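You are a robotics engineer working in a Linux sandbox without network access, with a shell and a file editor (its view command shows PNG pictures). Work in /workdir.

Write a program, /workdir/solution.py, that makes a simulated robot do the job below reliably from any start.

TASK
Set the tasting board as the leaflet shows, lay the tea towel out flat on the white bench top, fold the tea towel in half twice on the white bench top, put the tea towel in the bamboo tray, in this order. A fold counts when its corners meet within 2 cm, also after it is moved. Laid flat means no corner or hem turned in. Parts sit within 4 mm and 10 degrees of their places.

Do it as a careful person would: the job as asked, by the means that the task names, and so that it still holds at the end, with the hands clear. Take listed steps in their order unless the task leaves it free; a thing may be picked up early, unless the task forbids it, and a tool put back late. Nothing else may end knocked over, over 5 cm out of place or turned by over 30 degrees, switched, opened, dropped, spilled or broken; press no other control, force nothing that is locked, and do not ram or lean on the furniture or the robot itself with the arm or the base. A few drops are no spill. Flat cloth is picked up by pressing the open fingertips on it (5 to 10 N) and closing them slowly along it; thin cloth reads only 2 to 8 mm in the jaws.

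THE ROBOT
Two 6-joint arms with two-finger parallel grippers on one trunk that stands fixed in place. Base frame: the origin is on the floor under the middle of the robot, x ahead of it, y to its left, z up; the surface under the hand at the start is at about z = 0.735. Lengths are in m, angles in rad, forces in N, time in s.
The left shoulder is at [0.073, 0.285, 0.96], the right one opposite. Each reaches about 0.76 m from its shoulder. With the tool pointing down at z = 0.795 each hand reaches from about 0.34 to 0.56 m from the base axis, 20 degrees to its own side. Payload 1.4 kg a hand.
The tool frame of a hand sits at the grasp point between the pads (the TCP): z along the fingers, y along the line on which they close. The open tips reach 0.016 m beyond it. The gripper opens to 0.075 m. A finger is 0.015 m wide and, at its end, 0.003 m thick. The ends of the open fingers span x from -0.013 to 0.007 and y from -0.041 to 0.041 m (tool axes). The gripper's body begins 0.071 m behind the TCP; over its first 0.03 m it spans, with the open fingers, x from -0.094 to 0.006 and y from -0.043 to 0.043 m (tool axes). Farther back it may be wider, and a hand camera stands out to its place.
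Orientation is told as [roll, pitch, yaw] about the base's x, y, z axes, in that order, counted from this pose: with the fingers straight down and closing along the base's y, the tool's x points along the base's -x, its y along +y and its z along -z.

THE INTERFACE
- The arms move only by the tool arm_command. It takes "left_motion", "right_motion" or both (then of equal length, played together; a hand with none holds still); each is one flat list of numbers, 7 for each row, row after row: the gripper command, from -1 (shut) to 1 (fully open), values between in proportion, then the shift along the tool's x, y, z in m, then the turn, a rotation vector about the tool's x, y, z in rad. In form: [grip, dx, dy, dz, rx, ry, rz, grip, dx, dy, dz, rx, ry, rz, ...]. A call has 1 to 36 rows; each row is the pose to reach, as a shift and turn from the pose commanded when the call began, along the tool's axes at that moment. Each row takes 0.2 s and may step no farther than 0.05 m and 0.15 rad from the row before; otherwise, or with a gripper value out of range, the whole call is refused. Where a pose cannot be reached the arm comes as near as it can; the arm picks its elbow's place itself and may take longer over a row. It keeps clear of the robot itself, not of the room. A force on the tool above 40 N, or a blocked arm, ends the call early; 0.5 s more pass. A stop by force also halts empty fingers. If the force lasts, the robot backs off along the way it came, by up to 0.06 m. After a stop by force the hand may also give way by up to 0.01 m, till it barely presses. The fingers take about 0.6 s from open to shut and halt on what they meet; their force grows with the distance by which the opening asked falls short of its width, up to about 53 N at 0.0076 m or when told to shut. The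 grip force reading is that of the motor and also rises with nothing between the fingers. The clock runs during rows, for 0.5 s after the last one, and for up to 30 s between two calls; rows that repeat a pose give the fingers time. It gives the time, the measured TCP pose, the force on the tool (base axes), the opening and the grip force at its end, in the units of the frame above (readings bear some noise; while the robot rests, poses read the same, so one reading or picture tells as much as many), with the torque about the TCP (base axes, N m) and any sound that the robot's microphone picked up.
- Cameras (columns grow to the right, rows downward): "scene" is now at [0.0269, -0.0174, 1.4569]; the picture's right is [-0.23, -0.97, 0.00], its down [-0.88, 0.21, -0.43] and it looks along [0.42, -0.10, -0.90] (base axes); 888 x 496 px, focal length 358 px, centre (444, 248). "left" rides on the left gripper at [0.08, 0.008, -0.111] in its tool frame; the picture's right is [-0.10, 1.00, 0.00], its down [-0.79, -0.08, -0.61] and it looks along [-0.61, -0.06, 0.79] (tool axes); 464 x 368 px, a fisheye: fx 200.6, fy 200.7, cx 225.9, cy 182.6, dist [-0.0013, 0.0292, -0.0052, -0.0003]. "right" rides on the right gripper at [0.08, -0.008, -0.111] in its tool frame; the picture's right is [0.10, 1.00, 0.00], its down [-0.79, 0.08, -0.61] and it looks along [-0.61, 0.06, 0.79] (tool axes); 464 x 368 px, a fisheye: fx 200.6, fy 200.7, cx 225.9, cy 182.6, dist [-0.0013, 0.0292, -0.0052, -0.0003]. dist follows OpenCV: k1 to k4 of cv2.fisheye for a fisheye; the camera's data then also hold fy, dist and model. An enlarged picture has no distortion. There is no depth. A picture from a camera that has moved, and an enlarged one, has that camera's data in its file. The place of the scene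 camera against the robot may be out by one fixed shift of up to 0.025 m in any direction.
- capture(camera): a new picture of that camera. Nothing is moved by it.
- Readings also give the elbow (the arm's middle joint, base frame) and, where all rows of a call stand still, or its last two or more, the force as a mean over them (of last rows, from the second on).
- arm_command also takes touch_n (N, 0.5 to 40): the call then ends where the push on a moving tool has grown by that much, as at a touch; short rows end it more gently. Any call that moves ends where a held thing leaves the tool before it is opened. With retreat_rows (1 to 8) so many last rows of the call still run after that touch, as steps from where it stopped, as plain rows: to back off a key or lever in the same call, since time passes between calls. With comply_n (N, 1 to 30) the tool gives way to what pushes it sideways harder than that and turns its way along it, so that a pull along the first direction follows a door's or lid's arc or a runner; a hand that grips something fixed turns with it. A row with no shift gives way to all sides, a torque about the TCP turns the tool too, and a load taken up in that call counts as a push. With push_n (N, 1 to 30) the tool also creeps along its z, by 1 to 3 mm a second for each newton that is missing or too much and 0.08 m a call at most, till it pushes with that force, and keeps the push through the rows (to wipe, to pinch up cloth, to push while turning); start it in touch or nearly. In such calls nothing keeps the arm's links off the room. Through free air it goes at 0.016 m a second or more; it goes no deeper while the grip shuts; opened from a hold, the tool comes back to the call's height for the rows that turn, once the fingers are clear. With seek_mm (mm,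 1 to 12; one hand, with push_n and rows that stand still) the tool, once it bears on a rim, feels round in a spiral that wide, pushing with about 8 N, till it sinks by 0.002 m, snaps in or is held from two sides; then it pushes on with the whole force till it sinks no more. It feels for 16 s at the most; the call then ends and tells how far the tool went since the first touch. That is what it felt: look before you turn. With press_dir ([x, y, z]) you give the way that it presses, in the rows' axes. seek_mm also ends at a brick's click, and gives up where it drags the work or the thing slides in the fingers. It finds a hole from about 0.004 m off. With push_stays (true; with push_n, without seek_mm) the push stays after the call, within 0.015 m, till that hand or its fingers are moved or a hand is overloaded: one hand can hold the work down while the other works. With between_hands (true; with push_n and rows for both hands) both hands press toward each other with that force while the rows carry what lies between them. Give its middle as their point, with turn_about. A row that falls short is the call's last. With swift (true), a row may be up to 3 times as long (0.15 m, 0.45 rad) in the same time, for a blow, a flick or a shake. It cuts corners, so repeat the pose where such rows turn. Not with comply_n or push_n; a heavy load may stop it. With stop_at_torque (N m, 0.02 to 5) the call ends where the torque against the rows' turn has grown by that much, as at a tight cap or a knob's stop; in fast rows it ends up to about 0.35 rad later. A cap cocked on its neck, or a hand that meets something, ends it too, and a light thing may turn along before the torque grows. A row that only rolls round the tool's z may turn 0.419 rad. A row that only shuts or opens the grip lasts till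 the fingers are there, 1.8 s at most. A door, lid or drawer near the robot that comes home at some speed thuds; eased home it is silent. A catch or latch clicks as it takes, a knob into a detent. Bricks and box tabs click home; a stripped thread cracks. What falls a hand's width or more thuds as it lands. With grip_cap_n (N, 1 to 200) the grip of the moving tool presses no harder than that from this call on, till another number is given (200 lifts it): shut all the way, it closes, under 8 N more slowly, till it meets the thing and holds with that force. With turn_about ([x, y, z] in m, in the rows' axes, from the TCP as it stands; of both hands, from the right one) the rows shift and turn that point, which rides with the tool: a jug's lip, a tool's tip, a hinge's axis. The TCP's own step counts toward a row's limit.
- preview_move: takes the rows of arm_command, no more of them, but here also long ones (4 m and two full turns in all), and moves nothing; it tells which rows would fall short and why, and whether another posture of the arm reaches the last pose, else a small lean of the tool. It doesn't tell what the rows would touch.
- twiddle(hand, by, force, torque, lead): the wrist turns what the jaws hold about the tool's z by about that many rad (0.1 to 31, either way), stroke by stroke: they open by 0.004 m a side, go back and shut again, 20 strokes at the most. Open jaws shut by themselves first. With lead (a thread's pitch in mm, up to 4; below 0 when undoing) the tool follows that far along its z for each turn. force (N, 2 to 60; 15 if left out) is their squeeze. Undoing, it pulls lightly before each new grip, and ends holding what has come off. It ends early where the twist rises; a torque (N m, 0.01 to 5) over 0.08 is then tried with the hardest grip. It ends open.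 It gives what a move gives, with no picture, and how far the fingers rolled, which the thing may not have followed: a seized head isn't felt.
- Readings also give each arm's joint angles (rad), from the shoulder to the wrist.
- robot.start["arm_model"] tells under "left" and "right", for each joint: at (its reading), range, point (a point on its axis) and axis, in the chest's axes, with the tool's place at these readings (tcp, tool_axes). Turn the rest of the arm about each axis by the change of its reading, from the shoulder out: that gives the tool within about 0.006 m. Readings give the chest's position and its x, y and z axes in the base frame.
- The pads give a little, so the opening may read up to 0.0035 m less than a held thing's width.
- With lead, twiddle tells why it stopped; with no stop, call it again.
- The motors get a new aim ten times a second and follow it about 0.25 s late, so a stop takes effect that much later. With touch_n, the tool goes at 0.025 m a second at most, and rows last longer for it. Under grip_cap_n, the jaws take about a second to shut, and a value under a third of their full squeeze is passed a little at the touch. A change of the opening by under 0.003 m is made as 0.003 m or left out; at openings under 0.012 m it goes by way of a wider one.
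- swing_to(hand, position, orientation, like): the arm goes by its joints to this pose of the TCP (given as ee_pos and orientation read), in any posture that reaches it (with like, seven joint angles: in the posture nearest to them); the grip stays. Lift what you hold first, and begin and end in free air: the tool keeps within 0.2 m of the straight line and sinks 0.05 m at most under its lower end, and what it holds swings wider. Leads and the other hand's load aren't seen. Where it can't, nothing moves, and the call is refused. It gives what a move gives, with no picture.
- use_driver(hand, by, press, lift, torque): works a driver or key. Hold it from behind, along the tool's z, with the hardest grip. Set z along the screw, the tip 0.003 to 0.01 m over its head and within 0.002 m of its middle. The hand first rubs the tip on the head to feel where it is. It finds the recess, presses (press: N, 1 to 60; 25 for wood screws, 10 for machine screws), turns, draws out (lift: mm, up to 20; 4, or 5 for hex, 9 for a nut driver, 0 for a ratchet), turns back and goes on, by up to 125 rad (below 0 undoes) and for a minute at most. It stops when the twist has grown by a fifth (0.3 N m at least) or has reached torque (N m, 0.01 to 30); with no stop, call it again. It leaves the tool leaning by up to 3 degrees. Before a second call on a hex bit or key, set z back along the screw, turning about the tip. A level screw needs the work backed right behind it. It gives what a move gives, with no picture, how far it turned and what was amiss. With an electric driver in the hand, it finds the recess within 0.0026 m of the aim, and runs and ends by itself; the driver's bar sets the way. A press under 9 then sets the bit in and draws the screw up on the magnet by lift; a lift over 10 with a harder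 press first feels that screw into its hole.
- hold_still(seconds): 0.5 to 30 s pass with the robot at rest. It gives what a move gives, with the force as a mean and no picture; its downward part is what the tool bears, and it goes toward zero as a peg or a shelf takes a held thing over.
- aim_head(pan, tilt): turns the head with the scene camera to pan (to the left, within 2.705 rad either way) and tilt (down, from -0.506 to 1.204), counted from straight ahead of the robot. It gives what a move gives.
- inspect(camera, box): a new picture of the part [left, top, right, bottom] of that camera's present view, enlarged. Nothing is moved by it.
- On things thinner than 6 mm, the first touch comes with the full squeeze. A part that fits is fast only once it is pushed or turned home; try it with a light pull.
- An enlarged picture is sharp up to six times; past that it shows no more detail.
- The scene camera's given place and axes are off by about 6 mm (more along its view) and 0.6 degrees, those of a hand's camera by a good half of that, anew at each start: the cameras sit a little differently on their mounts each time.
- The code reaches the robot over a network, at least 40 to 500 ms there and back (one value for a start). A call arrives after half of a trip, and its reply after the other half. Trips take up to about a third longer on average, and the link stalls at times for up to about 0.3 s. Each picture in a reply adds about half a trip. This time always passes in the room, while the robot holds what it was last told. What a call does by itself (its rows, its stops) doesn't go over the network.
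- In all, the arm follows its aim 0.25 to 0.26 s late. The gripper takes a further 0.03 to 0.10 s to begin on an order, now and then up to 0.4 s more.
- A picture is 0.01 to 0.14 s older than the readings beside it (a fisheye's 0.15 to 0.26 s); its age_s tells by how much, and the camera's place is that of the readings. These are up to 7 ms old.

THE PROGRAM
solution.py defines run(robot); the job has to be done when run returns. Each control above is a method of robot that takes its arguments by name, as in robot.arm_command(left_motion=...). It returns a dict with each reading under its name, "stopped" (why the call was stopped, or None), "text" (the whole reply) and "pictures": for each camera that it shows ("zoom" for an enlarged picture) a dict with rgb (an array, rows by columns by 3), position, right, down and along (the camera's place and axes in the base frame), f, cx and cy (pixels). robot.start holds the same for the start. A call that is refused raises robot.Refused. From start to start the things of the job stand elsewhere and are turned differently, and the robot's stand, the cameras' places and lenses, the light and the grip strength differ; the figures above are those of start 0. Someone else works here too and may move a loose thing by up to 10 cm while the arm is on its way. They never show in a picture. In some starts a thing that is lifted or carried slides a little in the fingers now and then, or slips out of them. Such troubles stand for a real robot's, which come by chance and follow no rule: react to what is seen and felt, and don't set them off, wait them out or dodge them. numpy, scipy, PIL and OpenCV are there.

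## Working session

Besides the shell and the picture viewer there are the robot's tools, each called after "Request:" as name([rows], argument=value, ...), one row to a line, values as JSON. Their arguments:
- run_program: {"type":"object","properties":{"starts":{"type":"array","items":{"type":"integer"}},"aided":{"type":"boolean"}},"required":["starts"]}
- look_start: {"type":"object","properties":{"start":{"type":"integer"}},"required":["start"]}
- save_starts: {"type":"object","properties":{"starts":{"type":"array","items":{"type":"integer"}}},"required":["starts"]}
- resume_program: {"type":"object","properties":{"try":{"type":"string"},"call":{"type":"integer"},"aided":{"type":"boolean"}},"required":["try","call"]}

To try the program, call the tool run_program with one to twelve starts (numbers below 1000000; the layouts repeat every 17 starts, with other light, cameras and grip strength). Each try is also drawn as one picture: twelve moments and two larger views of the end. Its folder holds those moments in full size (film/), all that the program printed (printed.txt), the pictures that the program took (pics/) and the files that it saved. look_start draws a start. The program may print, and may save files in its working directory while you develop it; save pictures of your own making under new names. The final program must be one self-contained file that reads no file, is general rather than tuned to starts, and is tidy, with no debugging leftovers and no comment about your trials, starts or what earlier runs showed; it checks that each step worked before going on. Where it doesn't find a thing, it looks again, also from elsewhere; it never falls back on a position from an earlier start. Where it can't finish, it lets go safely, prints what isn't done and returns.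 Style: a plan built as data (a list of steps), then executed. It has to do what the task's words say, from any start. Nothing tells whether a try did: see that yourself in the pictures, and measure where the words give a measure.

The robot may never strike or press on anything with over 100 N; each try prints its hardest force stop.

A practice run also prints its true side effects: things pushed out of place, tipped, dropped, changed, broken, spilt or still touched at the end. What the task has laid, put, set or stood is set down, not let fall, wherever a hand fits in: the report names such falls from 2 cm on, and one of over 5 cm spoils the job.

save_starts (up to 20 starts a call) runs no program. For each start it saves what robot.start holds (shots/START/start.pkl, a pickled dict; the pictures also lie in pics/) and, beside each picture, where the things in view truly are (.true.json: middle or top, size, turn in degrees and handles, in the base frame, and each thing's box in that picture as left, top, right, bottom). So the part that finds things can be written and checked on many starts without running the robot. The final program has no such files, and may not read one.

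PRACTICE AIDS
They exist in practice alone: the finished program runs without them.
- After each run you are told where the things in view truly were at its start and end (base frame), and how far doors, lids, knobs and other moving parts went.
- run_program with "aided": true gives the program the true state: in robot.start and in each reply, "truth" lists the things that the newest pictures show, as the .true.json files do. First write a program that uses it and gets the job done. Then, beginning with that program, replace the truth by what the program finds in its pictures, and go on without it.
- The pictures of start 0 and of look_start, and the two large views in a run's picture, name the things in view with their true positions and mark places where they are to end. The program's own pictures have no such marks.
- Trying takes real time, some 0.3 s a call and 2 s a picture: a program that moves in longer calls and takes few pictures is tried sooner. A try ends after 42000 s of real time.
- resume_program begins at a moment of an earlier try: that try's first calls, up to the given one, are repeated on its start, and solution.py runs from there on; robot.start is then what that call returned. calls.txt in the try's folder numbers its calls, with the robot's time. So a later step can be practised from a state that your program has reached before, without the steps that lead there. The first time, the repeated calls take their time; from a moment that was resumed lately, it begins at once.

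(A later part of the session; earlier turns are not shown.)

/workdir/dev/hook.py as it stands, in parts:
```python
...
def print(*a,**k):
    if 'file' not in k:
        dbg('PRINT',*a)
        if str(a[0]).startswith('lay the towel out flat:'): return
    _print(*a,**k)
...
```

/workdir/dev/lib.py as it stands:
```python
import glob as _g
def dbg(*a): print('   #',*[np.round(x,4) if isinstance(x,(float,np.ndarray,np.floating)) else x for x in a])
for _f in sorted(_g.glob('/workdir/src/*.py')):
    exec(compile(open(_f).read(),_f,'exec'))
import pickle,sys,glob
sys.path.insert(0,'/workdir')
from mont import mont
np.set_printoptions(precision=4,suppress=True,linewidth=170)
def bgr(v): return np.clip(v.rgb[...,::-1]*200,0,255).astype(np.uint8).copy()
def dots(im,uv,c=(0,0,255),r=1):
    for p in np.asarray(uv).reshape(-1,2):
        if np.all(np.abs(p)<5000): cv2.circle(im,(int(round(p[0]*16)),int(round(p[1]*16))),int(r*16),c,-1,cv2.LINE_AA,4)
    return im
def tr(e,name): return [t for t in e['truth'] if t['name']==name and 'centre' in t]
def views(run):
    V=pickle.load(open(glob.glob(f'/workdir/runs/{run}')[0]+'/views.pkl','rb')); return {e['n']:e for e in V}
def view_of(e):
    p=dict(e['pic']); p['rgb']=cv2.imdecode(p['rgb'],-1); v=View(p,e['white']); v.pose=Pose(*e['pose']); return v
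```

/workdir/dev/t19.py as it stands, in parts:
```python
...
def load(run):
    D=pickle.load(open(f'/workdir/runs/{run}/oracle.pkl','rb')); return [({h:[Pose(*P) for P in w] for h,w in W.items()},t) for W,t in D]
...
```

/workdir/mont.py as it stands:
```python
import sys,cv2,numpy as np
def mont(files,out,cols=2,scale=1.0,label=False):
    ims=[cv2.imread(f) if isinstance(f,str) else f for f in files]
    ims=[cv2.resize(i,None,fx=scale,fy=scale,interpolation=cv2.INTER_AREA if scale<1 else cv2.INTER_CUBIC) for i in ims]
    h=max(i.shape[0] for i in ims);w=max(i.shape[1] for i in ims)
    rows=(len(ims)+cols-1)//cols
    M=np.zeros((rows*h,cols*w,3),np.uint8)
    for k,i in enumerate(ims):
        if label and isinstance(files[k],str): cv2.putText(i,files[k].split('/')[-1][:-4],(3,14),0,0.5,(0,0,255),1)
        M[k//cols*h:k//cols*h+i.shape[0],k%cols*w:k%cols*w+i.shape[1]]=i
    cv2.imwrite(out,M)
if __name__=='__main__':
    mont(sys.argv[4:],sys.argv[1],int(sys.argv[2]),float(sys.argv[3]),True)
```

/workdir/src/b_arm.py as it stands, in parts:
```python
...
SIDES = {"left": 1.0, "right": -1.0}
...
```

```bash
cd /workdir; grep -E "TRUE (hung|ready|laid|down|opened|look|round|shut)|LAY|gaps|GAPS|stroke |FOLD|STEP|PRINT|STOP" runs/034_start192/dbg.txt | sed -e 's/TRUE //' -e 's/, /,/g' | cut -c1-230 | head -150
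```

```text
   0    0.0 STEP look the bench over
   8  727.4 STEP lay the towel out flat
  32  747.8 look 0.95 0.751 [[331,202,736],[321,-20,736],[531,-79,736],[570,187,736]]
  32  747.8 GAPS corners 34/28 16/8 16/18 29/21 0/0 0/0 0/0 0/0 0.975
  32  747.8 LAY corners 0.011
  68  795.1 shut 0.84 0.757 [[343,189,736],[338,-31,736],[505,-61,735],[566,149,735]] ('l',[537,171,736],2.8) ('r',[510,-36,738],2.4)
  72  801.4 hung 0.2235 0.2 1.072 [[434,207,814],[408,-43,856],[405,-7,1033],[464,191,1043]] ('l',[435,217,1050],2.8) ('r',[406,-5,1056],2.4)
  74  806.0 ready [[0.2,-0.1,-0.97],[0.13,0.2,-0.97]] 0.19 1.048 [[214,229,796],[194,-21,843],[187,7,1010],[238,211,1020]] ('l',[209,233,1030],2.8) ('r',[182,22,1031],2.4)
  75  809.2 laid 0.84 0.779 [[307,233,736],[335,-10,736],[498,-16,749],[560,179,749]] ('l',[532,203,758],2.8) ('r',[505,-8,767],2.4)
  80  813.3 down [0,0] 0.84 0.757 [[306,235,736],[337,-9,736],[492,-13,735],[559,178,735]] ('l',[533,202,736],2.8) ('r',[496,1,736],2.4)
  81  815.6 opened 0.89 0.758 [[313,241,736],[340,-3,736],[496,-8,735],[583,218,735]] ('l',[555,226,736],47.6) ('r',[520,-18,735],47.6)
  91  824.1 look 0.9 0.758 [[312,241,736],[340,-3,736],[504,-24,738],[584,213,736]]
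  91  824.1 GAPS corners 33/29 57/22 16/17 7/7 0/0 8/0 0/0 0/0 0.9321
  91  824.1 LAY hem 0.024
 112  855.3 shut 0.82 0.753 [[332,240,736],[344,-11,747],[510,-34,739],[572,214,736]] ('l',[348,240,736],2.1) ('r',[335,-5,736],2.8)
 116  862.0 hung 0.2571 0.09 1.066 [[446,229,1022],[406,-19,1057],[392,-41,844],[446,215,828]] ('l',[436,234,1052],2.1) ('r',[402,-21,1054],2.1)
 118  866.3 ready [[0.57,0.0,-0.82],[0.59,0.39,-0.71]] 0.1 1.009 [[634,214,969],[590,-33,997],[599,-56,788],[633,207,779]] ('l',[623,213,998],2.1) ('r',[587,-37,1001],2.1)
 119  868.9 laid 0.77 0.786 [[370,237,746],[353,-14,781],[536,-60,736],[586,201,736]] ('l',[373,235,770],2.1) ('r',[344,-8,774],2.1)
 124  873.1 down [0,0] 0.8 0.754 [[366,240,736],[356,-9,747],[536,-60,736],[590,201,736]] ('l',[384,238,737],2.1) ('r',[346,-3,738],2.1)
 125  875.4 opened 0.96 0.75 [[313,248,736],[304,-1,736],[531,-67,736],[586,196,736]] ('l',[350,242,737],42.7) ('r',[308,-2,738],42.7)
 135  884.6 look 0.96 0.75 [[314,246,736],[316,-6,738],[531,-67,736],[586,196,736]]
 135  884.6 gaps 29/26 22/9 15/18 1/3 0/0 0/0 0/0 0/0 0.9853
 135  884.6 stroke left [ 0.262 -0.033] [-0.814 -0.581] 0.0293 0.0259 [-0.814 -0.581] 0.05 4.0
 159  915.2 look 0.94 0.75 [[315,246,736],[323,-3,738],[531,-67,736],[586,196,736]]
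 159  915.2 gaps 33/25 23/8 15/17 3/3 0/0 1/0 0/0 0/0 0.9745
 159  915.2 stroke left [0.595 0.215] [0.755 0.655] 0.0146 0.0175 [0.755 0.655] 0.05 4.0
 183  944.2 look 0.93 0.75 [[316,246,736],[323,-3,738],[531,-67,736],[582,197,736]]
 183  944.2 gaps 32/25 24/8 14/16 4/2 0/0 0/0 0/0 0/0 0.9649
 183  944.2 stroke right [ 0.553 -0.075] [ 0.785 -0.62 ] 0.024 0.0081 [ 0.785 -0.62 ] 0.05 4.0
 207  974.6 look 0.92 0.747 [[316,246,736],[323,-3,739],[526,-67,736],[583,196,736]]
 207  974.6 gaps 31/26 28/3 14/16 5/3 0/0 4/0 0/0 0/0 0.9553
 207  974.6 GAPS hem 31/26 28/3 14/16 5/3 0/0 4/0 0/0 0/0 0.9553
 207  974.6 LAY over 0.025
 228 1005.0 shut 0.84 0.751 [[338,242,736],[331,-6,736],[526,-67,736],[576,200,736]] ('l',[352,236,736],2.1) ('r',[322,-11,736],2.1)
 232 1011.2 hung 0.2634 0.09 1.066 [[447,234,1021],[420,-24,1022],[392,-43,838],[442,220,828]] ('l',[436,237,1052],2.1) ('r',[401,-24,1055],1.8)
 234 1016.0 ready [[0.23,0.01,-0.97],[0.02,0.13,-0.99]] 0.08 1.009 [[225,255,966],[205,-17,967],[181,-24,781],[221,243,770]] ('l',[220,251,996],2.1) ('r',[189,1,997],1.8)
 235 1019.0 laid 0.77 0.764 [[499,230,738],[473,-40,737],[286,-32,755],[311,247,747]] ('l',[511,225,749],2.1) ('r',[480,-26,752],1.8)
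 237 1021.1 opened 0.84 0.755 [[504,229,738],[481,-36,737],[287,-32,755],[311,247,747]] ('l',[536,231,752],19.6) ('r',[498,-20,761],20.6)
 247 1030.2 look 0.84 0.755 [[504,229,738],[481,-36,737],[287,-32,755],[311,247,747]]
 247 1030.2 gaps 19/4 41/2 42/2 9/12 0/0 43/0 0/0 0/0 0.8611
 247 1030.2 stroke left [0.579 0.227] [0.996 0.093] 0.0416 0.0021 [0.996 0.093] 0.05 4.0
 271 1062.3 look 0.84 0.754 [[540,227,752],[483,-31,737],[286,-35,754],[306,244,746]]
 271 1062.3 gaps 20/3 40/4 20/2 10/11 0/0 38/0 0/0 0/0 0.8782
 271 1062.3 stroke right [ 0.541 -0.06 ] [ 0.908 -0.42 ] 0.0402 0.0037 [ 0.908 -0.42 ] 0.05 4.0
 295 1092.6 look 0.85 0.755 [[514,217,738],[497,-70,736],[284,-37,755],[311,242,747]]
 295 1092.6 gaps 21/4 28/4 39/2 10/12 0/0 31/0 0/0 0/0 0.8909
 295 1092.6 stroke left [ 0.249 -0.03 ] [-0.969 -0.246] 0.021 0.0042 [-0.969 -0.246] 0.05 4.0
 319 1124.6 look 0.84 0.75 [[514,218,738],[497,-70,736],[278,-40,750],[311,240,747]]
 319 1124.6 gaps 17/6 32/4 39/2 10/11 0/0 32/0 0/0 0/0 0.886
 319 1124.6 stroke left [0.289 0.259] [-0.578  0.816] 0.0103 0.0109 [-0.578  0.816] 0.05 4.0
 343 1149.8 look 0.84 0.75 [[514,218,738],[497,-70,736],[278,-40,750],[309,246,747]]
 343 1149.8 gaps 18/6 32/4 41/2 8/7 0/0 33/0 0/0 0/0 0.883
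 343 1149.8 stroke right [ 0.542 -0.069] [ 0.881 -0.473] 0.0317 0.0042 [ 0.881 -0.473] 0.05 4.0
 367 1180.2 look 0.86 0.753 [[513,200,738],[532,-81,751],[269,-39,750],[317,246,747]]
 367 1180.2 gaps 18/5 8/5 40/1 8/7 0/0 28/0 0/0 0/0 0.9048
 367 1180.2 stroke left [0.299 0.258] [-0.667  0.745] 0.0075 0.0071 [-0.667  0.745] 0.05 4.0
 391 1205.7 look 0.86 0.753 [[513,201,738],[532,-81,751],[268,-39,750],[319,246,747]]
 391 1205.7 gaps 17/6 8/5 42/1 8/7 0/0 29/0 0/0 0/0 0.9023
 391 1205.7 stroke left [ 0.243 -0.028] [-0.955 -0.298] 0.0168 0.0055 [-0.955 -0.298] 0.05 4.0
 415 1236.6 look 0.86 0.753 [[514,202,738],[532,-81,751],[270,-39,747],[318,245,747]]
 415 1236.6 gaps 16/2 7/5 41/1 8/7 0/0 30/0 0/0 0/0 0.9003
 415 1236.6 stroke right [0.56  0.061] [ 0.978 -0.211] 0.0295 0.0 [ 0.978 -0.211] 0.05 4.0
 439 1269.7 look 0.9 0.755 [[517,190,738],[534,-79,750],[264,-38,747],[318,246,746]]
 439 1269.7 gaps 15/2 12/6 41/11 7/7 0/0 5/0 0/0 0/0 0.948
 439 1269.7 stroke right [ 0.526 -0.086] [ 0.272 -0.962] 0.0123 0.0057 [ 0.51 -0.86] 0.05 4.0
 463 1299.9 look 0.91 0.755 [[518,190,738],[534,-80,749],[264,-38,747],[318,246,746]]
 463 1299.9 gaps 15/2 11/5 41/10 7/7 0/0 4/0 0/0 0/0 0.9499
 463 1299.9 GAPS over 15/2 11/5 41/10 7/7 0/0 4/0 0/0 0/0 0.9499
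 463 1299.9 LAY hem 0.024
 484 1329.7 shut 0.85 0.752 [[591,191,741],[523,-85,749],[287,-48,736],[341,238,745]] ('l',[353,236,736],2.4) ('r',[298,-29,736],2.4)
 489 1337.0 hung 0.299 0.09 1.064 [[466,246,816],[435,-28,818],[393,-44,1036],[429,246,1031]] ('l',[436,256,1052],2.1) ('r',[403,-41,1056],2.4)
 491 1341.5 ready [[0.57,0.02,-0.82],[0.51,0.35,-0.79]] 0.1 1.008 [[662,233,766],[610,-40,760],[576,-58,977],[617,230,976]] ('l',[625,233,998],2.1) ('r',[585,-56,1001],2.4)
 492 1344.1 laid 0.79 0.783 [[608,224,740],[563,-57,749],[332,-42,761],[364,249,756]] ('l',[375,253,770],2.1) ('r',[343,-28,774],2.1)
 497 1348.3 down [0,0] 0.8 0.761 [[611,225,740],[563,-57,749],[334,-37,735],[372,252,746]] ('l',[386,256,736],2.1) ('r',[346,-22,739],2.4)
 498 1350.6 opened 0.98 0.75 [[608,227,740],[564,-56,750],[281,-35,735],[320,257,747]] ('l',[352,260,736],42.7) ('r',[310,-20,740],43.0)
 508 1359.8 look 0.98 0.75 [[605,228,740],[564,-55,750],[283,-35,745],[319,254,748]]
 508 1359.8 gaps 5/2 3/5 0/2 6/9 0/0 0/0 0/0 0/0 1.0193
 508 1359.8 stroke left [0.306 0.269] [-0.692  0.722] 0.0055 0.009 [-0.692  0.722] 0.05 4.0
 532 1385.5 look 0.97 0.75 [[605,228,740],[564,-55,750],[284,-34,745],[325,252,747]]
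 532 1385.5 gaps 6/2 3/5 2/1 9/8 0/0 0/0 0/0 0/0 1.0056
 532 1385.5 GAPS hem 6/2 3/5 2/1 9/8 0/0 0/0 0/0 0/0 1.0056
 532 1385.5 LAY corners 0.011
 553 1417.5 shut 0.88 0.76 [[580,199,735],[544,-35,738],[296,-26,745],[350,259,747]] ('l',[563,199,736],2.4) ('r',[527,-13,736],2.8)
 557 1424.1 hung 0.236 0.15 1.078 [[457,217,1040],[420,-23,1050],[371,-76,831],[416,201,791]] ('l',[435,222,1051],2.4) ('r',[405,-12,1057],2.8)
 559 1428.7 ready [[0.17,-0.15,-0.97],[0.07,0.11,-0.99]] 0.18 1.043 [[232,238,1005],[199,-3,1016],[181,-69,809],[205,214,755]] ('l',[210,237,1016],2.4) ('r',[180,17,1016],2.8)
 560 1431.7 laid 0.9 0.787 [[536,209,746],[501,-30,761],[264,-43,746],[285,246,749]] ('l',[517,209,758],2.4) ('r',[488,-14,762],2.8)
 565 1435.5 down [0,0] 0.87 0.765 [[539,208,736],[494,-26,736],[265,-42,746],[287,248,749]] ('l',[517,208,738],2.4) ('r',[478,-6,738],2.8)
 566 1437.8 STOP  ('l',[0.551,0.223,0.753],[-4.2,-1.6,7.7]) ('r',[0.509,-0.02,0.753],[2.2,3.0,5.0]) gap 0.031
 566 1437.8 PRINT lay the towel out flat: left hand out of reach,approached as far as the arm can: row 8 (row 8: the arm can't take that pose from this posture; short by 0.005 m and 0.0 rad)
 568 1439.8 STOP  ('l',[0.551,0.222,0.755],[0.3,0.2,1.6]) ('r',[0.509,-0.019,0.752],[0.1,2.1,6.8]) gap 0.030
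 584 1446.8 look 0.95 0.749 [[592,240,737],[540,-33,741],[267,-23,746],[306,266,749]]
 584 1446.8 GAPS corners 5/2 21/8 0/1 7/8 0/0 8/0 0/0 0/0 0.9854
 584 1446.8 LAY hem 0.024
 617 1490.2 shut 0.87 0.753 [[582,238,737],[534,-37,742],[287,-28,744],[323,263,745]] ('l',[336,262,736],2.1) ('r',[309,-18,735],2.1)
 621 1497.0 hung 0.3012 0.09 1.059 [[457,269,812],[431,-6,797],[397,-41,998],[425,247,1022]] ('l',[432,252,1046],2.1) ('r',[408,-48,1028],2.1)
 623 1501.4 ready [[0.56,0.02,-0.83],[0.49,0.3,-0.82]] 0.11 1.001 [[653,254,760],[612,-21,739],[592,-58,933],[613,229,966]] ('l',[618,228,991],2.1) ('r',[591,-65,970],2.1)
 624 1504.0 laid 0.83 0.78 [[606,235,737],[576,-44,742],[323,-42,738],[361,250,748]] ('l',[370,249,766],2.1) ('r',[343,-41,751],2.1)
 629 1508.0 down [0,0] 0.85 0.755 [[607,235,737],[577,-44,741],[328,-45,744],[362,247,745]] ('l',[377,247,736],2.1) ('r',[350,-41,735],2.1)
 630 1510.3 opened 0.98 0.746 [[606,235,737],[577,-44,742],[290,-42,746],[316,252,745]] ('l',[350,250,737],42.3) ('r',[329,-36,738],42.3)
 640 1519.6 look 0.97 0.748 [[598,232,737],[572,-48,742],[289,-47,748],[314,244,747]]
 640 1519.6 gaps 8/4 12/9 1/1 6/9 0/0 2/0 0/0 0/0 1.0087
 640 1519.6 stroke right [ 0.564 -0.053] [ 0.482 -0.876] 0.0116 0.009 [ 0.854 -0.521] 0.05 4.0
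 667 1554.0 look 0.96 0.748 [[598,234,737],[573,-47,741],[296,-50,748],[312,242,747]]
 667 1554.0 gaps 10/4 12/8 0/1 5/9 0/0 2/0 0/0 0/0 1.0023
 667 1554.0 stroke left [0.296 0.251] [-0.72   0.694] 0.0055 0.009 [-0.72   0.694] 0.05 4.0
 691 1579.7 look 0.95 0.748 [[597,234,737],[573,-47,741],[296,-50,748],[318,239,746]]
 691 1579.7 gaps 8/3 14/7 0/1 11/9 0/0 3/0 0/0 0/0 0.989
 691 1579.7 GAPS hem 8/3 14/7 0/1 11/9 0/0 3/0 0/0 0/0 0.989
 691 1579.7 PRINT spread True 0.95 [277 279 282 290 383 414]
 691 1579.7 STEP fold the towel in half
 699 1579.7 look 0.95 0.748 [[597,234,737],[573,-47,741],[296,-50,748],[318,239,746]]
 729 1621.4 shut 0.88 0.75 [[585,235,737],[557,-52,743],[308,-51,748],[331,240,748]] ('l',[445,236,736],2.1) ('r',[424,-40,735],2.4)
 735 1627.1 hung [0,0] 0.08 0.903 [[467,247,757],[442,-35,741],[419,-50,740],[428,236,765]] ('l',[441,238,891],2.1) ('r',[426,-46,869],2.4)
 737 1631.7 ready 0.13 0.902 [[661,284,761],[625,6,736],[581,-6,736],[615,275,765]] ('l',[623,271,892],2.1) ('r',[591,-16,863],2.4)
 738 1634.4 laid [[0.77,-0.09,-0.64],[0.7,-0.21,-0.68]] 0.5 0.753 [[568,289,738],[560,1,745],[532,-10,736],[564,280,736]] ('l',[426,288,740],2.1) ('r',[414,5,746],2.4)
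 740 1637.1 opened 0.49 0.752 [[569,288,739],[561,2,744],[532,-10,736],[565,280,736]] ('l',[432,287,744],12.3) ('r',[419,1,751],11.5)
 751 1647.9 look 0.49 0.752 [[569,288,739],[561,2,744],[532,-10,736],[565,280,736]]
 751 1647.9 FOLD1 [0.3   0.151 0.3   0.146] [0.302 0.156 0.302 0.156] [0.    0.005 0.013 0.001]
 751 1647.9 PRINT fold_once True 0.49 [  9  32 278 286 292 300]
 751 1647.9 STEP fold the towel in half again
 759 1647.9 look 0.49 0.752 [[569,288,739],[561,2,744],[532,-10,736],[565,280,736]]
 771 1670.1 STOP stopped in row 8 (left hand): the held thing left the tool; the commanded pose i ('l',[0.48,0.146,0.756],[1.6,-0.9,-0.2]) ('r',[0.063,-0.561,0.982],[-0.1,-0.1,-0.2]) gap 0.476
 773 1672.5 shut 0.4 0.765 [[557,263,741],[547,23,746],[520,11,736],[555,261,736]] ('l',[481,146,737],2.8)
 777 1677.1 hung [0] 0.09 0.929 [[570,156,782],[568,116,792],[550,142,766],[542,132,767]] ('l',[484,146,901],2.8)
 779 1681.8 ready 0.09 0.92 [[433,21,770],[431,-18,780],[410,9,756],[402,-1,758]] ('l',[357,11,898],2.8)
 780 1684.5 laid [[0.01,-0.72,-0.69]] 0.27 0.762 [[440,84,736],[431,86,749],[407,65,741],[405,64,741]] ('l',[359,211,742],2.8)
 782 1687.2 opened 0.27 0.759 [[440,83,736],[432,83,748],[407,63,740],[404,62,741]] ('l',[359,204,746],14.3)
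 793 1695.0 look 0.28 0.759 [[440,83,736],[432,84,748],[407,64,741],[404,62,741]]
 793 1695.0 FOLD2 [0.155 0.171 0.146 0.151] [0.159 0.167 0.159 0.167] [0.019 0.018 0.005 0.003]
 793 1695.0 PRINT fold_again True 0.28 [ 4 14 33 36 38 42]
 793 1695.0 STEP put the towel in the tray
 801 1695.0 look 0.28 0.759 [[440,83,736],[432,84,748],[407,64,741],[404,62,741]]
 810 1711.7 down [-0.066  2.013 -5.678] [-1.3,-0.7,3.1] 0.28 0.759 [[440,83,736],[432,84,748],[407,64,741],[404,62,741]] ('l',[366,244,741],29.0)
 813 1714.7 round 0 0.28 0.759 [[440,83,736],[432,84,748],[407,64,741],[404,62,741]] ('l',[377,209,741],29.4)
 815 1717.6 shut 0.27 0.761 [[442,87,736],[435,90,747],[409,69,741],[407,68,743]] ('l',[380,213,739],2.8)
 815 1717.6 PRINT put the towel in the tray: the fingers didn't get round the folded towel
 817 1719.9 opened 0.27 0.758 [[442,86,736],[435,90,746],[409,68,741],[406,67,742]] ('l',[381,210,744],35.7)
 829 1728.0 look 0.27 0.757 [[442,86,736],[435,90,746],[409,68,741],[406,67,742]]
 838 1742.9 down [-2.567  0.884 -4.876] [-0.1,-0.2,1.9] 0.27 0.757 [[442,86,736],[435,90,746],[409,68,741],[406,67,742]] ('l',[367,246,742],30.4)
 841 1745.9 round 0 0.27 0.757 [[442,86,736],[435,90,746],[409,68,741],[406,67,742]] ('l',[377,213,741],30.8)
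 843 1748.8 shut 0.27 0.762 [[442,90,736],[435,94,746],[409,74,742],[406,72,743]] ('l',[381,219,739],2.8)
 843 1748.8 PRINT put the towel in the tray: the fingers didn't get round the folded towel
 845 1751.1 opened 0.27 0.758 [[442,90,736],[435,94,746],[409,73,741],[406,71,743]] ('l',[381,215,743],35.3)
 848 1755.0 PRINT put_in_tray False 0.27 [ 4 13 34 37 37 41]
```

```bash
cd /workdir/dev; cat seq.py raw.py; python3 seq.py 4 380 034_start192:91,135,247,295,463,508,584,640,691,751,793,829
```

```text
from t30 import *
# seq.py cols size RUN:n,n  or RUN (all 'gaps' looks): top-down with square
ims=[]
for a in sys.argv[3:]:
    run,*ns=a.split(':'); run=run if '*' in run else run+'*'; V=views(run); L=[l.split() for l in open(glob.glob(f'/workdir/runs/{run}')[0]+'/dbg.txt')]
    looks=[int(w[0]) for w in L if w[2:4]==['TRUE','look']]
    for k in ([min(looks,key=lambda k:abs(k-int(n))) for n in ns[0].split(',')] if ns else looks):
        t=towel_truth(V[k]); v=view_of(V[k]); c=cloth_of(v)
        ims.append(picture(v,c,None,[],f"{run.strip('*')[-3:]} {k} {t and t.get('lies_open')}",t and t['own_corners'],int(sys.argv[2])))
mont(ims,'../pics/a.png',int(sys.argv[1]),1)
from lib import *
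# raw.py cols width run:n,n   pictures cropped to the towel, true corners as small dots
ims=[]; W=int(sys.argv[2])
for a in sys.argv[3:]:
    run,ns=a.split(':'); V=views(run+'*')
    for n in ns.split(','):
        k=min(V,key=lambda k:abs(k-int(n))); e=V[k]; v=view_of(e); im=np.clip(v.rgb[...,::-1]*300,0,255).astype(np.uint8)
        px=np.argwhere(blobs(opened(is_cloth(v),2),50)[0]); lo,hi=px.min(0),px.max(0); c=(lo+hi)/2; r=(hi-lo).max()/2+12; s=W/2/r
        M=np.array([[s,0,W/2-s*c[1]],[0,s,W/2-s*c[0]]]); im=cv2.warpAffine(im,M,(W,W),flags=cv2.INTER_CUBIC)
        t=[x for x in e['truth'] or [] if x['name']=='tea towel' and 'own_corners' in x]
        if t:
            for i,p in enumerate(v.project(t[0]['own_corners'])):
                p=M@[*p,1]
                if np.abs(p).max()<3000: cv2.circle(im,(int(p[0]),int(p[1])),2,(0,0,255),-1); cv2.putText(im,'ABCD'[i],(int(p[0])+4,int(p[1])-4),0,.45,(0,0,255),1)
        cv2.putText(im,f"{run} {k} {e['cam']}",(3,14),0,.55,(0,0,255),1); ims.append(im)
mont(ims,'../pics/a.png',int(sys.argv[1]),1)
```

View /workdir/pics/a.png

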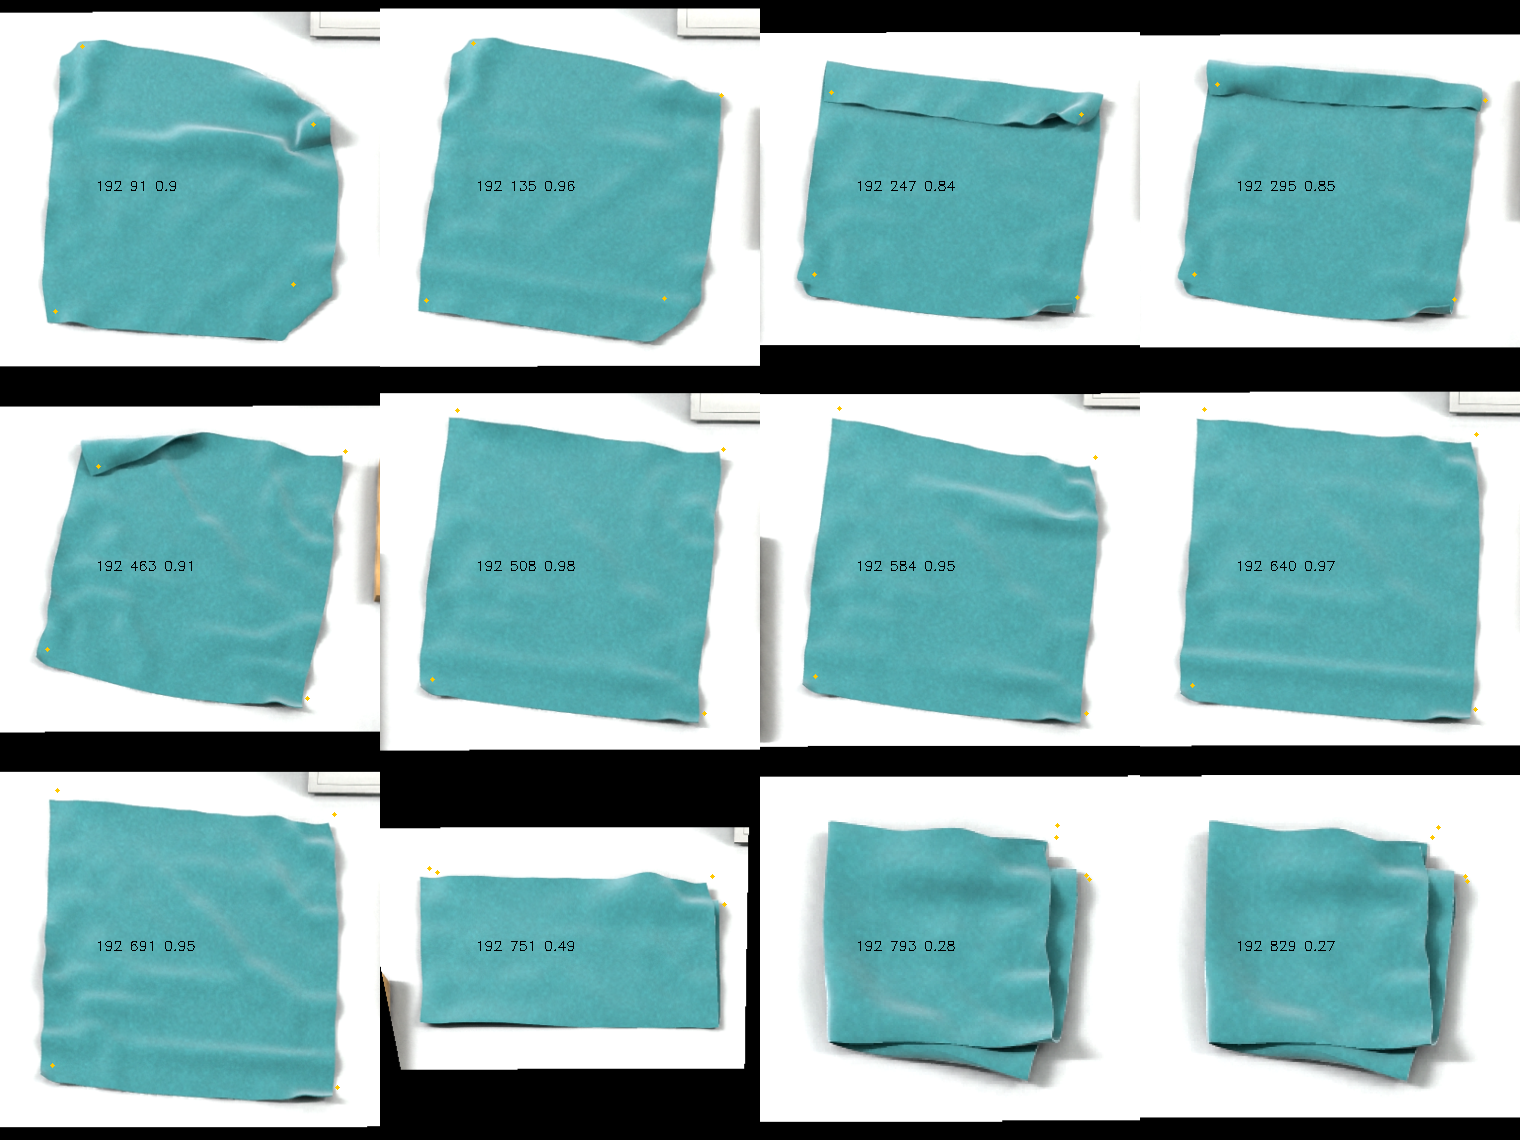

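```bash
cd /workdir/dev; cat > t33.py <<'EOF'
from lib import *
C=pickle.load(open(glob.glob('/workdir/runs/034*')[0]+'/calls.pkl','rb'))
for c in C:
    if c['n'] in (566,771): print(c['n'],c['st']['text'][:700],'\n')
    if c['n'] in (560,565,566,567,568,569,570,571,572,573,574,575,576,771,772,773,774,775,776,777): print(c['n'],*[(h[0],((np.array(c['st'][h+'_ee_pos'])-c['aim'][h][0])*1000).round(0).tolist()) for h in SIDES])
EOF
python3 t33.py; python3 raw.py 4 380 034_start192:737,809,813,840
```

```text
560 ('l', [315.0, -31.0, -255.0]) ('r', [308.0, -18.0, -245.0])
566 clock: 1437.8
left_ee_pos: [0.5641, 0.2165, 0.7521]
left_orientation: [-0.061, -0.105, -0.869]
left_contact_force: [-4.2, -1.6, 7.7]
left_moment: [0.09, -0.12, 0.0]
left_gripper_width: 0.0476
left_finger_force: 0.1
left_joint angles: [0.182, 1.464, 0.0, 0.318, 1.318, 1.456, -0.688]
left_elbow: [0.338, 0.249, 0.9879]
left hand out of reach, approached as far as the arm can: row 8 (row 8: the arm can't take that pose from this posture; short by 0.005 m and 0.0 rad)
right_ee_pos: [0.5143, -0.0139, 0.7608]
right_orientation: [-0.084, -0.281, 0.962]
right_contact_force: [2.2, 3.0, 5.0]
right_moment: [0.03, 0.22, -0.03]
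right_gripper_width: 0.0479
right_finger_force: 0.5
right_joint angles: [0.583 

566 ('l', [51.0, 18.0, 25.0]) ('r', [44.0, -1.0, 29.0])
567 ('l', [-0.0, -1.0, 2.0]) ('r', [0.0, 0.0, -0.0])
568 ('l', [-0.0, -1.0, 2.0]) ('r', [0.0, 0.0, -0.0])
569 ('l', [-491.0, 337.0, 212.0]) ('r', [-447.0, -544.0, 229.0])
771 clock: 1670.1
left_ee_pos: [0.4891, 0.1378, 0.7543]
left_orientation: [-0.028, 0.018, -0.031]
left_contact_force: [1.6, -0.9, -0.2]
left_mean force: [-1.09, 0.02, 12.42]
left_moment: [-0.03, -0.02, 0.01]
left_gripper_width: 0.022
left_finger_force: 0.0
left_joint angles: [0.323, 1.154, 0.0, 0.951, 1.045, 1.539, 0.291]
left_elbow: [0.308, 0.217, 1.0669]
right_ee_pos: [0.0672, -0.552, 0.9867]
right_orientation: [-0.094, -0.121, -1.454]
right_contact_force: [-0.1, -0.1, -0.2]
right_mean force: [0.56, -1.52, 0.43]
right_moment: [0.02, -0.01, 0.01]
right_gripper_width: 0.0119
right_finger_force: 0.1
right_joint angles: [-1.478, -0.023, 0.0, 1.81, 1.232, 1.662, -0.024]
right_elbow: [0.0608, -0.314 

771 ('l', [10.0, -7.0, 40.0]) ('r', [3.0, -6.0, 12.0])
772 ('l', [1.0, 1.0, -3.0]) ('r', [3.0, -6.0, 12.0])
773 ('l', [11.0, -6.0, 36.0]) ('r', [3.0, -6.0, 12.0])
774 ('l', [10.0, -5.0, 45.0]) ('r', [3.0, -6.0, 12.0])
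775 ('l', [-1.0, 1.0, 140.0]) ('r', [3.0, -6.0, 12.0])
```

View /workdir/pics/a.png

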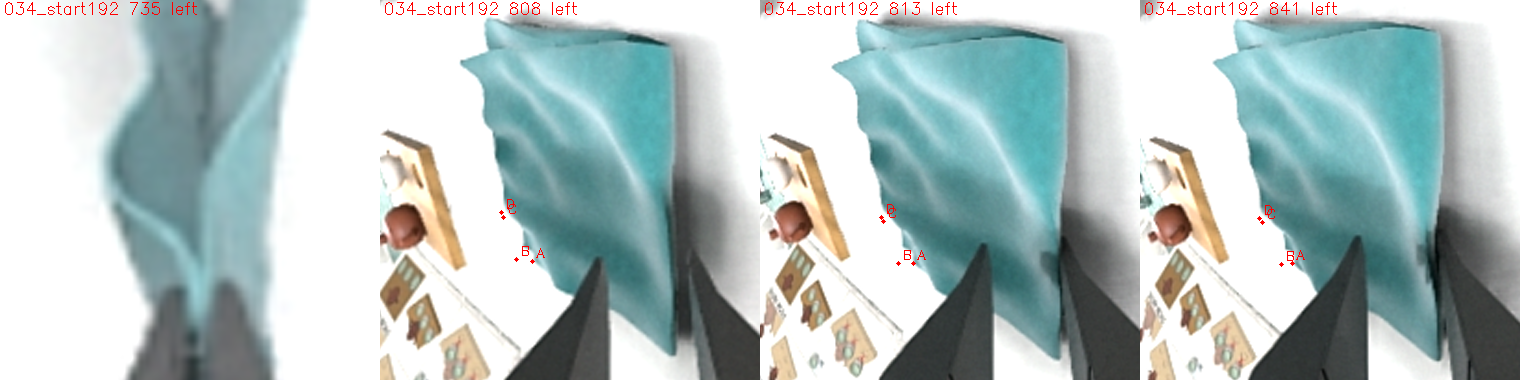

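```bash
cd /workdir; cat dev/brief.sh; for r in 021 022 023 024 025 026 027 028; do echo == $r; grep -E "TRUE (shut|lifted|hung)|STOP|fold|FOLD|RESULT| V " runs/${r}_*/dbg.txt | sed -e 's/TRUE //' -e 's/, /,/g' | grep -v "lifted" | cut -c1-200 | tail -12; cat runs/${r}_*/printed.txt | cut -c1-200 | head -8; done 2>&1 | head -150
```

```text
#!/bin/bash
grep -E "TRUE|STEP|axes|STOP|Trace|Error" ../runs/$1*/dbg.txt | sed -e 's/TRUE //' -e 's/, / /g' | awk '{$2="";print}' | cut -c1-170
grep " pic " ../runs/$1*/dbg.txt | awk '{printf "%s%s ",$1,substr($4,1,1)}'; echo
== 021
   0    0.0 V 21 {'force': 7.0,'rows': 12,'aim': 0.005,'press': 5.0,'back': 0.0,'f1': {'dir': 3.141592653589793,'opening': 0.05,'tilt': 0.8,'end': 0.005,'drag': 0.03,'force': 7.0,'goal': 0.39,'iron': 
  13 1057.0 STEP fold1
  39 1102.3 shut 0.82 0.753 [[571,-122,736],[336,-114,736],[330,180,736],[572,171,736]] ('l',[458,169,737],2.3) ('r',[454,-116,737],2.1)
  41 1106.1 hung 0.12 0.894 [[463,-106,736],[449,-111,751],[473,180,750],[479,172,765]] ('l',[461,168,882],2.3) ('r',[454,-116,872],2.1)
  67 1141.7 FOLD1 [0.141 0.292 0.145 0.298]
  67 1141.7 PRINT fold1 0.5 0.76 [ 12  15 285 286 291 293]
  67 1141.7 STEP fold2
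  84 1173.4 STOP stopped in row 11 (left hand): the held thing left the tool; the commanded pose  ('l',[0.482,0.02,0.756],[0.7,-0.9,0.9]) ('r',[0.055,-0.563,0.977],[0.1,-0.3,0.3]) gap 0.433
  86 1175.8 shut 0.46 0.764 [[521,-90,736],[508,-98,736],[517,179,738],[513,161,741]] ('l',[478,20,738],1.8)
  88 1179.9 hung 0.29 0.898 [[531,32,782],[506,-98,736],[516,179,740],[515,47,750]] ('l',[475,27,887],1.8)
 102 1199.2 PRINT fold2 0.29 0.786 [ 79  93 135 188 212 289]
 108 1210.2 shut 0.28 0.787 [[558,18,736],[489,-96,739],[520,147,739],[472,-19,738]] ('l',[499,97,742],3.6)
run 21 {}
fold1 0.5 0.76 [ 12  15 285 286 291 293]
fold2 0.29 0.786 [ 79  93 135 188 212 289]
tray 0.26 0.792 [ 73  74  91 115 128 178]
real 408 clock 1237.8 calls 130
== 022
   0    0.0 V 22 {'force': 7.0,'rows': 12,'aim': 0.005,'press': 5.0,'back': 0.0,'f1': {'dir': 3.141592653589793,'opening': 0.05,'tilt': 0.8,'end': 0.005,'drag': 0.03,'force': 7.0,'goal': 0.39,'iron': 
   9 1153.1 STEP fold2
  31 1202.8 shut 0.44 0.766 [[551,-77,736],[538,-88,736],[549,128,737],[537,132,741]] ('l',[507,24,737],4.7)
  33 1206.8 hung 0.16 0.909 [[559,27,789],[531,10,777],[550,18,779],[536,22,773]] ('l',[502,32,883],4.4)
  47 1225.5 PRINT fold2 0.26 0.765 [ 23  41  44  63  68 107]
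  53 1236.5 shut 0.26 0.765 [[603,24,736],[497,-15,745],[563,-5,736],[539,-7,736]] ('l',[532,112,740],1.8)
run 22 {'f2': {'opening': 0.068, 'force': 11, 'share': 0.15}}
fold2 0.26 0.765 [ 23  41  44  63  68 107]
tray 0.28 0.777 [ 18  47  55  63  71 112]
real 418 clock 1264.6 calls 75
== 023
   0    0.0 V 23 {'force': 7.0,'rows': 12,'aim': 0.005,'press': 5.0,'back': 0.0,'f1': {'dir': 3.141592653589793,'opening': 0.05,'tilt': 0.8,'end': 0.005,'drag': 0.03,'force': 7.0,'goal': 0.39,'iron': 
   9 1153.2 STEP fold2
  31 1201.4 shut 0.4 0.771 [[501,-89,736],[487,-96,736],[507,152,738],[493,151,741]] ('l',[449,30,738],4.9)
  33 1205.4 hung 0.08 0.91 [[517,19,767],[493,13,755],[512,41,763],[503,40,767]] ('l',[452,34,882],3.1)
  47 1224.7 PRINT fold2 0.26 0.763 [15 22 26 29 37 40]
  53 1235.8 shut 0.25 0.764 [[520,-12,739],[500,-24,736],[530,-6,736],[513,13,736]] ('l',[482,108,745],2.9)
run 23 {'f2': {'opening': 0.068, 'force': 11, 'share': 0.5}}
fold2 0.26 0.763 [15 22 26 29 37 40]
tray 0.26 0.773 [ 9 11 17 17 24 30]
real 279 clock 1263.8 calls 75
== 024
   0    0.0 V 24 {'force': 7.0,'rows': 12,'aim': 0.005,'press': 5.0,'back': 0.0,'f1': {'dir': 3.141592653589793,'opening': 0.05,'tilt': 0.8,'end': 0.005,'drag': 0.03,'force': 7.0,'goal': 0.39,'iron': 
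   9 1153.0 STEP fold2
  31 1193.3 shut 0.42 0.765 [[541,-68,736],[516,-98,736],[535,144,739],[529,121,739]] ('l',[479,25,737],3.9)
  33 1197.3 hung 0.12 0.906 [[555,-13,816],[535,7,763],[538,45,758],[531,55,779]] ('l',[478,33,882],3.9)
  42 1209.3 PRINT fold2 0.26 0.767 [16 37 39 46 46 61]
run 24 {'f2': {'opening': 0.068, 'force': 11, 'share': 0.32, 'keep': True}}
fold2 0.26 0.767 [16 37 39 46 46 61]
tray 0.29 0.765 [ 7 20 22 44 49 53]
real 195 clock 1236.9 calls 62
== 025
   0    0.0 V 25 {'force': 7.0,'rows': 12,'aim': 0.005,'press': 5.0,'back': 0.0,'f1': {'dir': 3.141592653589793,'opening': 0.043,'tilt': 0.8,'end': 0.005,'drag': 0.03,'force': 7.0,'goal': 0.39,'iron':
  13 1057.0 STEP fold1
  38 1100.5 STOP stopped in row 10 (left hand): the held thing left the tool; the commanded pose  ('l',[0.465,0.165,0.756],[1.3,-1.0,-0.5]) ('r',[0.456,-0.116,0.755],[-4.2,-3.5,1.5]) gap 0.035
  40 1103.8 shut 0.88 0.753 [[582,-121,736],[322,-110,736],[326,185,736],[581,171,736]] ('l',[464,163,738],2.1) ('r',[457,-113,737],1.8)
  42 1107.8 hung 0.15 0.892 [[463,-109,745],[442,-111,747],[434,179,736],[469,177,764]] ('l',[456,165,881],2.1) ('r',[458,-112,881],1.8)
  68 1143.6 FOLD1 [0.146 0.298 0.148 0.292]
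  68 1143.6 PRINT fold1 0.52 0.751 [  5  31 287 292 292 297]
  68 1143.6 STEP fold2
  83 1171.8 shut 0.43 0.771 [[517,-92,738],[514,-105,736],[533,147,743],[504,150,737]] ('l',[461,21,738],2.9)
  85 1175.8 hung 0.08 0.909 [[530,14,772],[514,17,741],[522,31,741],[512,29,764]] ('l',[458,29,881],2.9)
  99 1195.0 PRINT fold2 0.27 0.765 [15 16 20 25 32 32]
 105 1206.6 shut 0.25 0.772 [[532,-12,741],[515,-40,737],[528,-33,736],[519,-9,736]] ('l',[473,88,744],3.4)
run 25 {'f1': {'opening': 0.043}, 'f2': {'opening': 0.071, 'force': 11, 'share': 0.47}}
fold1 0.52 0.751 [  5  31 287 292 292 297]
fold2 0.27 0.765 [15 16 20 25 32 32]
tray 0.27 0.766 [14 16 25 26 26 33]
real 395 clock 1234.5 calls 127
== 026
   0    0.0 V 26 {'force': 7.0,'rows': 12,'aim': 0.005,'press': 5.0,'back': 0.0,'f1': {'dir': 3.141592653589793,'opening': 0.071,'tilt': 0.8,'end': 0.005,'drag': 0.03,'force': 7.0,'goal': 0.39,'iron':
  13 1057.2 STEP fold1
  36 1101.5 shut 0.79 0.765 [[563,-125,736],[336,-107,736],[345,187,736],[576,169,736]] ('l',[461,166,738],7.5) ('r',[455,-113,737],2.3)
  38 1105.3 hung 0.11 0.885 [[442,-110,739],[441,-111,740],[452,180,736],[480,161,750]] ('l',[460,168,869],7.3) ('r',[451,-115,861],2.3)
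  64 1141.3 FOLD1 [0.148 0.293 0.146 0.298]
  64 1141.3 PRINT fold1 0.51 0.752 [  1  19 290 290 292 292]
  64 1141.3 STEP fold2
  85 1182.4 shut 0.4 0.771 [[501,-97,739],[501,-104,736],[532,126,738],[513,129,739]] ('l',[453,20,739],3.9)
  87 1186.4 hung 0.08 0.913 [[521,3,769],[506,10,749],[536,39,780],[515,30,771]] ('l',[454,25,882],3.6)
 101 1205.9 PRINT fold2 0.28 0.76 [ 22  35  57  80  94 110]
 107 1217.3 shut 0.28 0.764 [[528,-32,740],[512,-51,736],[553,-11,742],[513,58,736]] ('l',[486,100,745],1.8)
run 26 {'f1': {'opening': 0.071}, 'f2': {'opening': 0.071, 'force': 11, 'share': 0.47, 'drag': 0.06}}
fold1 0.51 0.752 [  1  19 290 290 292 292]
fold2 0.28 0.76 [ 22  35  57  80  94 110]
tray 0.29 0.762 [ 9 24 27 30 30 50]
real 375 clock 1245.2 calls 129
== 027
   0    0.0 V 27 {'force': 7.0,'rows': 12,'aim': 0.005,'press': 5.0,'back': 0.0,'f1': {'dir': 3.141592653589793,'opening': 0.043,'tilt': 0.8,'end': 0.005,'drag': 0.03,'force': 7.0,'goal': 0.39,'iron':
  13 1016.6 STEP fold1
  36 1056.3 shut 0.89 0.751 [[294,146,736],[548,147,736],[556,-143,736],[301,-142,736]] ('l',[415,118,737],2.3) ('r',[416,-159,736],1.9)
  38 1060.0 hung 0.1 0.902 [[408,141,748],[428,142,751],[419,-146,754],[417,-140,765]] ('l',[414,120,881],1.9) ('r',[412,-157,889],1.9)
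  64 1095.0 FOLD1 [0.297 0.137 0.291 0.148]
  64 1095.0 PRINT fold1 0.5 0.748 [  3   9 286 286 287 287]
  64 1095.0 STEP fold2
  79 1127.5 shut 0.45 0.765 [[513,130,737],[511,127,738],[526,-129,748],[517,-129,744]] ('l',[454,-19,737],3.8)
  81 1131.4 hung 0.11 0.911 [[532,27,776],[521,33,772],[533,-27,777],[508,-12,760]] ('l',[451,-14,891],3.4)
  95 1149.3 PRINT fold2 0.26 0.758 [10 21 22 25 36 37]
 101 1160.3 shut 0.26 0.756 [[486,-30,736],[466,-20,736],[486,-28,745],[456,-8,752]] ('l',[419,81,740],2.3)
run 27 {'f1': {'opening': 0.043}, 'f2': {'opening': 0.044, 'force': 11, 'share': 0.47}}
fold1 0.5 0.748 [  3   9 286 286 287 287]
fold2 0.26 0.758 [10 21 22 25 36 37]
tray 0.26 0.76 [ 6 13 14 35 41 43]
real 403 clock 1187.3 calls 123
== 028
   0    0.0 V 28 {'force': 7.0,'rows': 12,'aim': 0.005,'press': 5.0,'back': 0.0,'f1': {'dir': 3.141592653589793,'opening': 0.071,'tilt': 0.8,'end': 0.005,'drag': 0.03,'force': 7.0,'goal': 0.39,'iron':
  13 1016.4 STEP fold1
  36 1059.0 shut 0.79 0.765 [[312,145,736],[535,143,736],[541,-147,736],[313,-143,736]] ('l',[417,117,738],2.3) ('r',[414,-158,736],2.7)
  38 1062.7 hung 0.08 0.895 [[410,135,748],[413,138,750],[408,-149,756],[399,-144,779]] ('l',[413,119,866],2.3) ('r',[416,-157,875],2.7)
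  64 1097.9 FOLD1 [0.143 0.29  0.139 0.297]
  64 1097.9 PRINT fold1 0.5 0.75 [  4  42 278 281 284 287]
  64 1097.9 STEP fold2
  79 1128.0 shut 0.39 0.781 [[514,104,736],[514,106,738],[500,-126,736],[463,-112,747]] ('l',[443,-24,738],3.0)
  81 1132.0 hung 0.08 0.905 [[509,-6,766],[503,-1,764],[509,-9,762],[468,-12,754]] ('l',[438,-20,878],3.0)
  95 1150.9 PRINT fold2 0.26 0.76 [ 6  9 15 40 43 50]
 101 1161.5 shut 0.26 0.764 [[479,-17,737],[485,-12,736],[479,-14,739],[440,-21,750]] ('l',[416,80,741],3.4)
run 28 {'f1': {'opening': 0.071}, 'f2': {'opening': 0.071, 'force': 11, 'share': 0.47, 'drag': 0.06}}
fold1 0.5 0.75 [  4  42 278 281 284 287]
fold2 0.26 0.76 [ 6  9 15 40 43 50]
tray 0.27 0.757 [ 6  6  8 40 41 46]
real 411 clock 1188.5 calls 123
```

```bash
cd /workdir/dev; cat > t33.py <<'EOF'
from lib import *
import collections
seen=collections.Counter()
for f in sorted(glob.glob('/workdir/runs/0[123]*/calls.pkl')):
    try: C=pickle.load(open(f,'rb'))
    except Exception: continue
    for c in C:
        s=c['st']['stopped']
        if s:
            k=re.sub(r'[-\d.]+','#',s); k=re.sub('left hand|right hand','H',k); seen[k,len([a for a in c['k'] if a.endswith('motion')])]+=1
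for k,v in seen.most_common(): print(v,k)
EOF
python3 t33.py; grep -n "LEANS" ../src/*.py | head -3
```

```text
19 ('stopped in row # (H): the held thing left the tool; the commanded pose is now the measured one', 2)
9 ('stopped in row # (H): the force on the tool passed its limit at # N (the readings are from after the stop); the commanded pose is now the measured one', 2)
7 ('stopped in row # (H): the arm was blocked (arm near the other arm); the commanded pose is now the measured one', 2)
2 ('stopped in row # (H): the held thing left the tool; the commanded pose is now the measured one', 1)
../src/g_tea.py:4:LEANS = (0.0, 0.12, 0.25, 0.38, 0.5, 0.62)
../src/g_tea.py:25:    table = np.full((len(LEANS), len(YAWS)), -9.0)
../src/g_tea.py:26:    for (i, lean), (j, turn) in itertools.product(enumerate(LEANS), enumerate(YAWS)):
```

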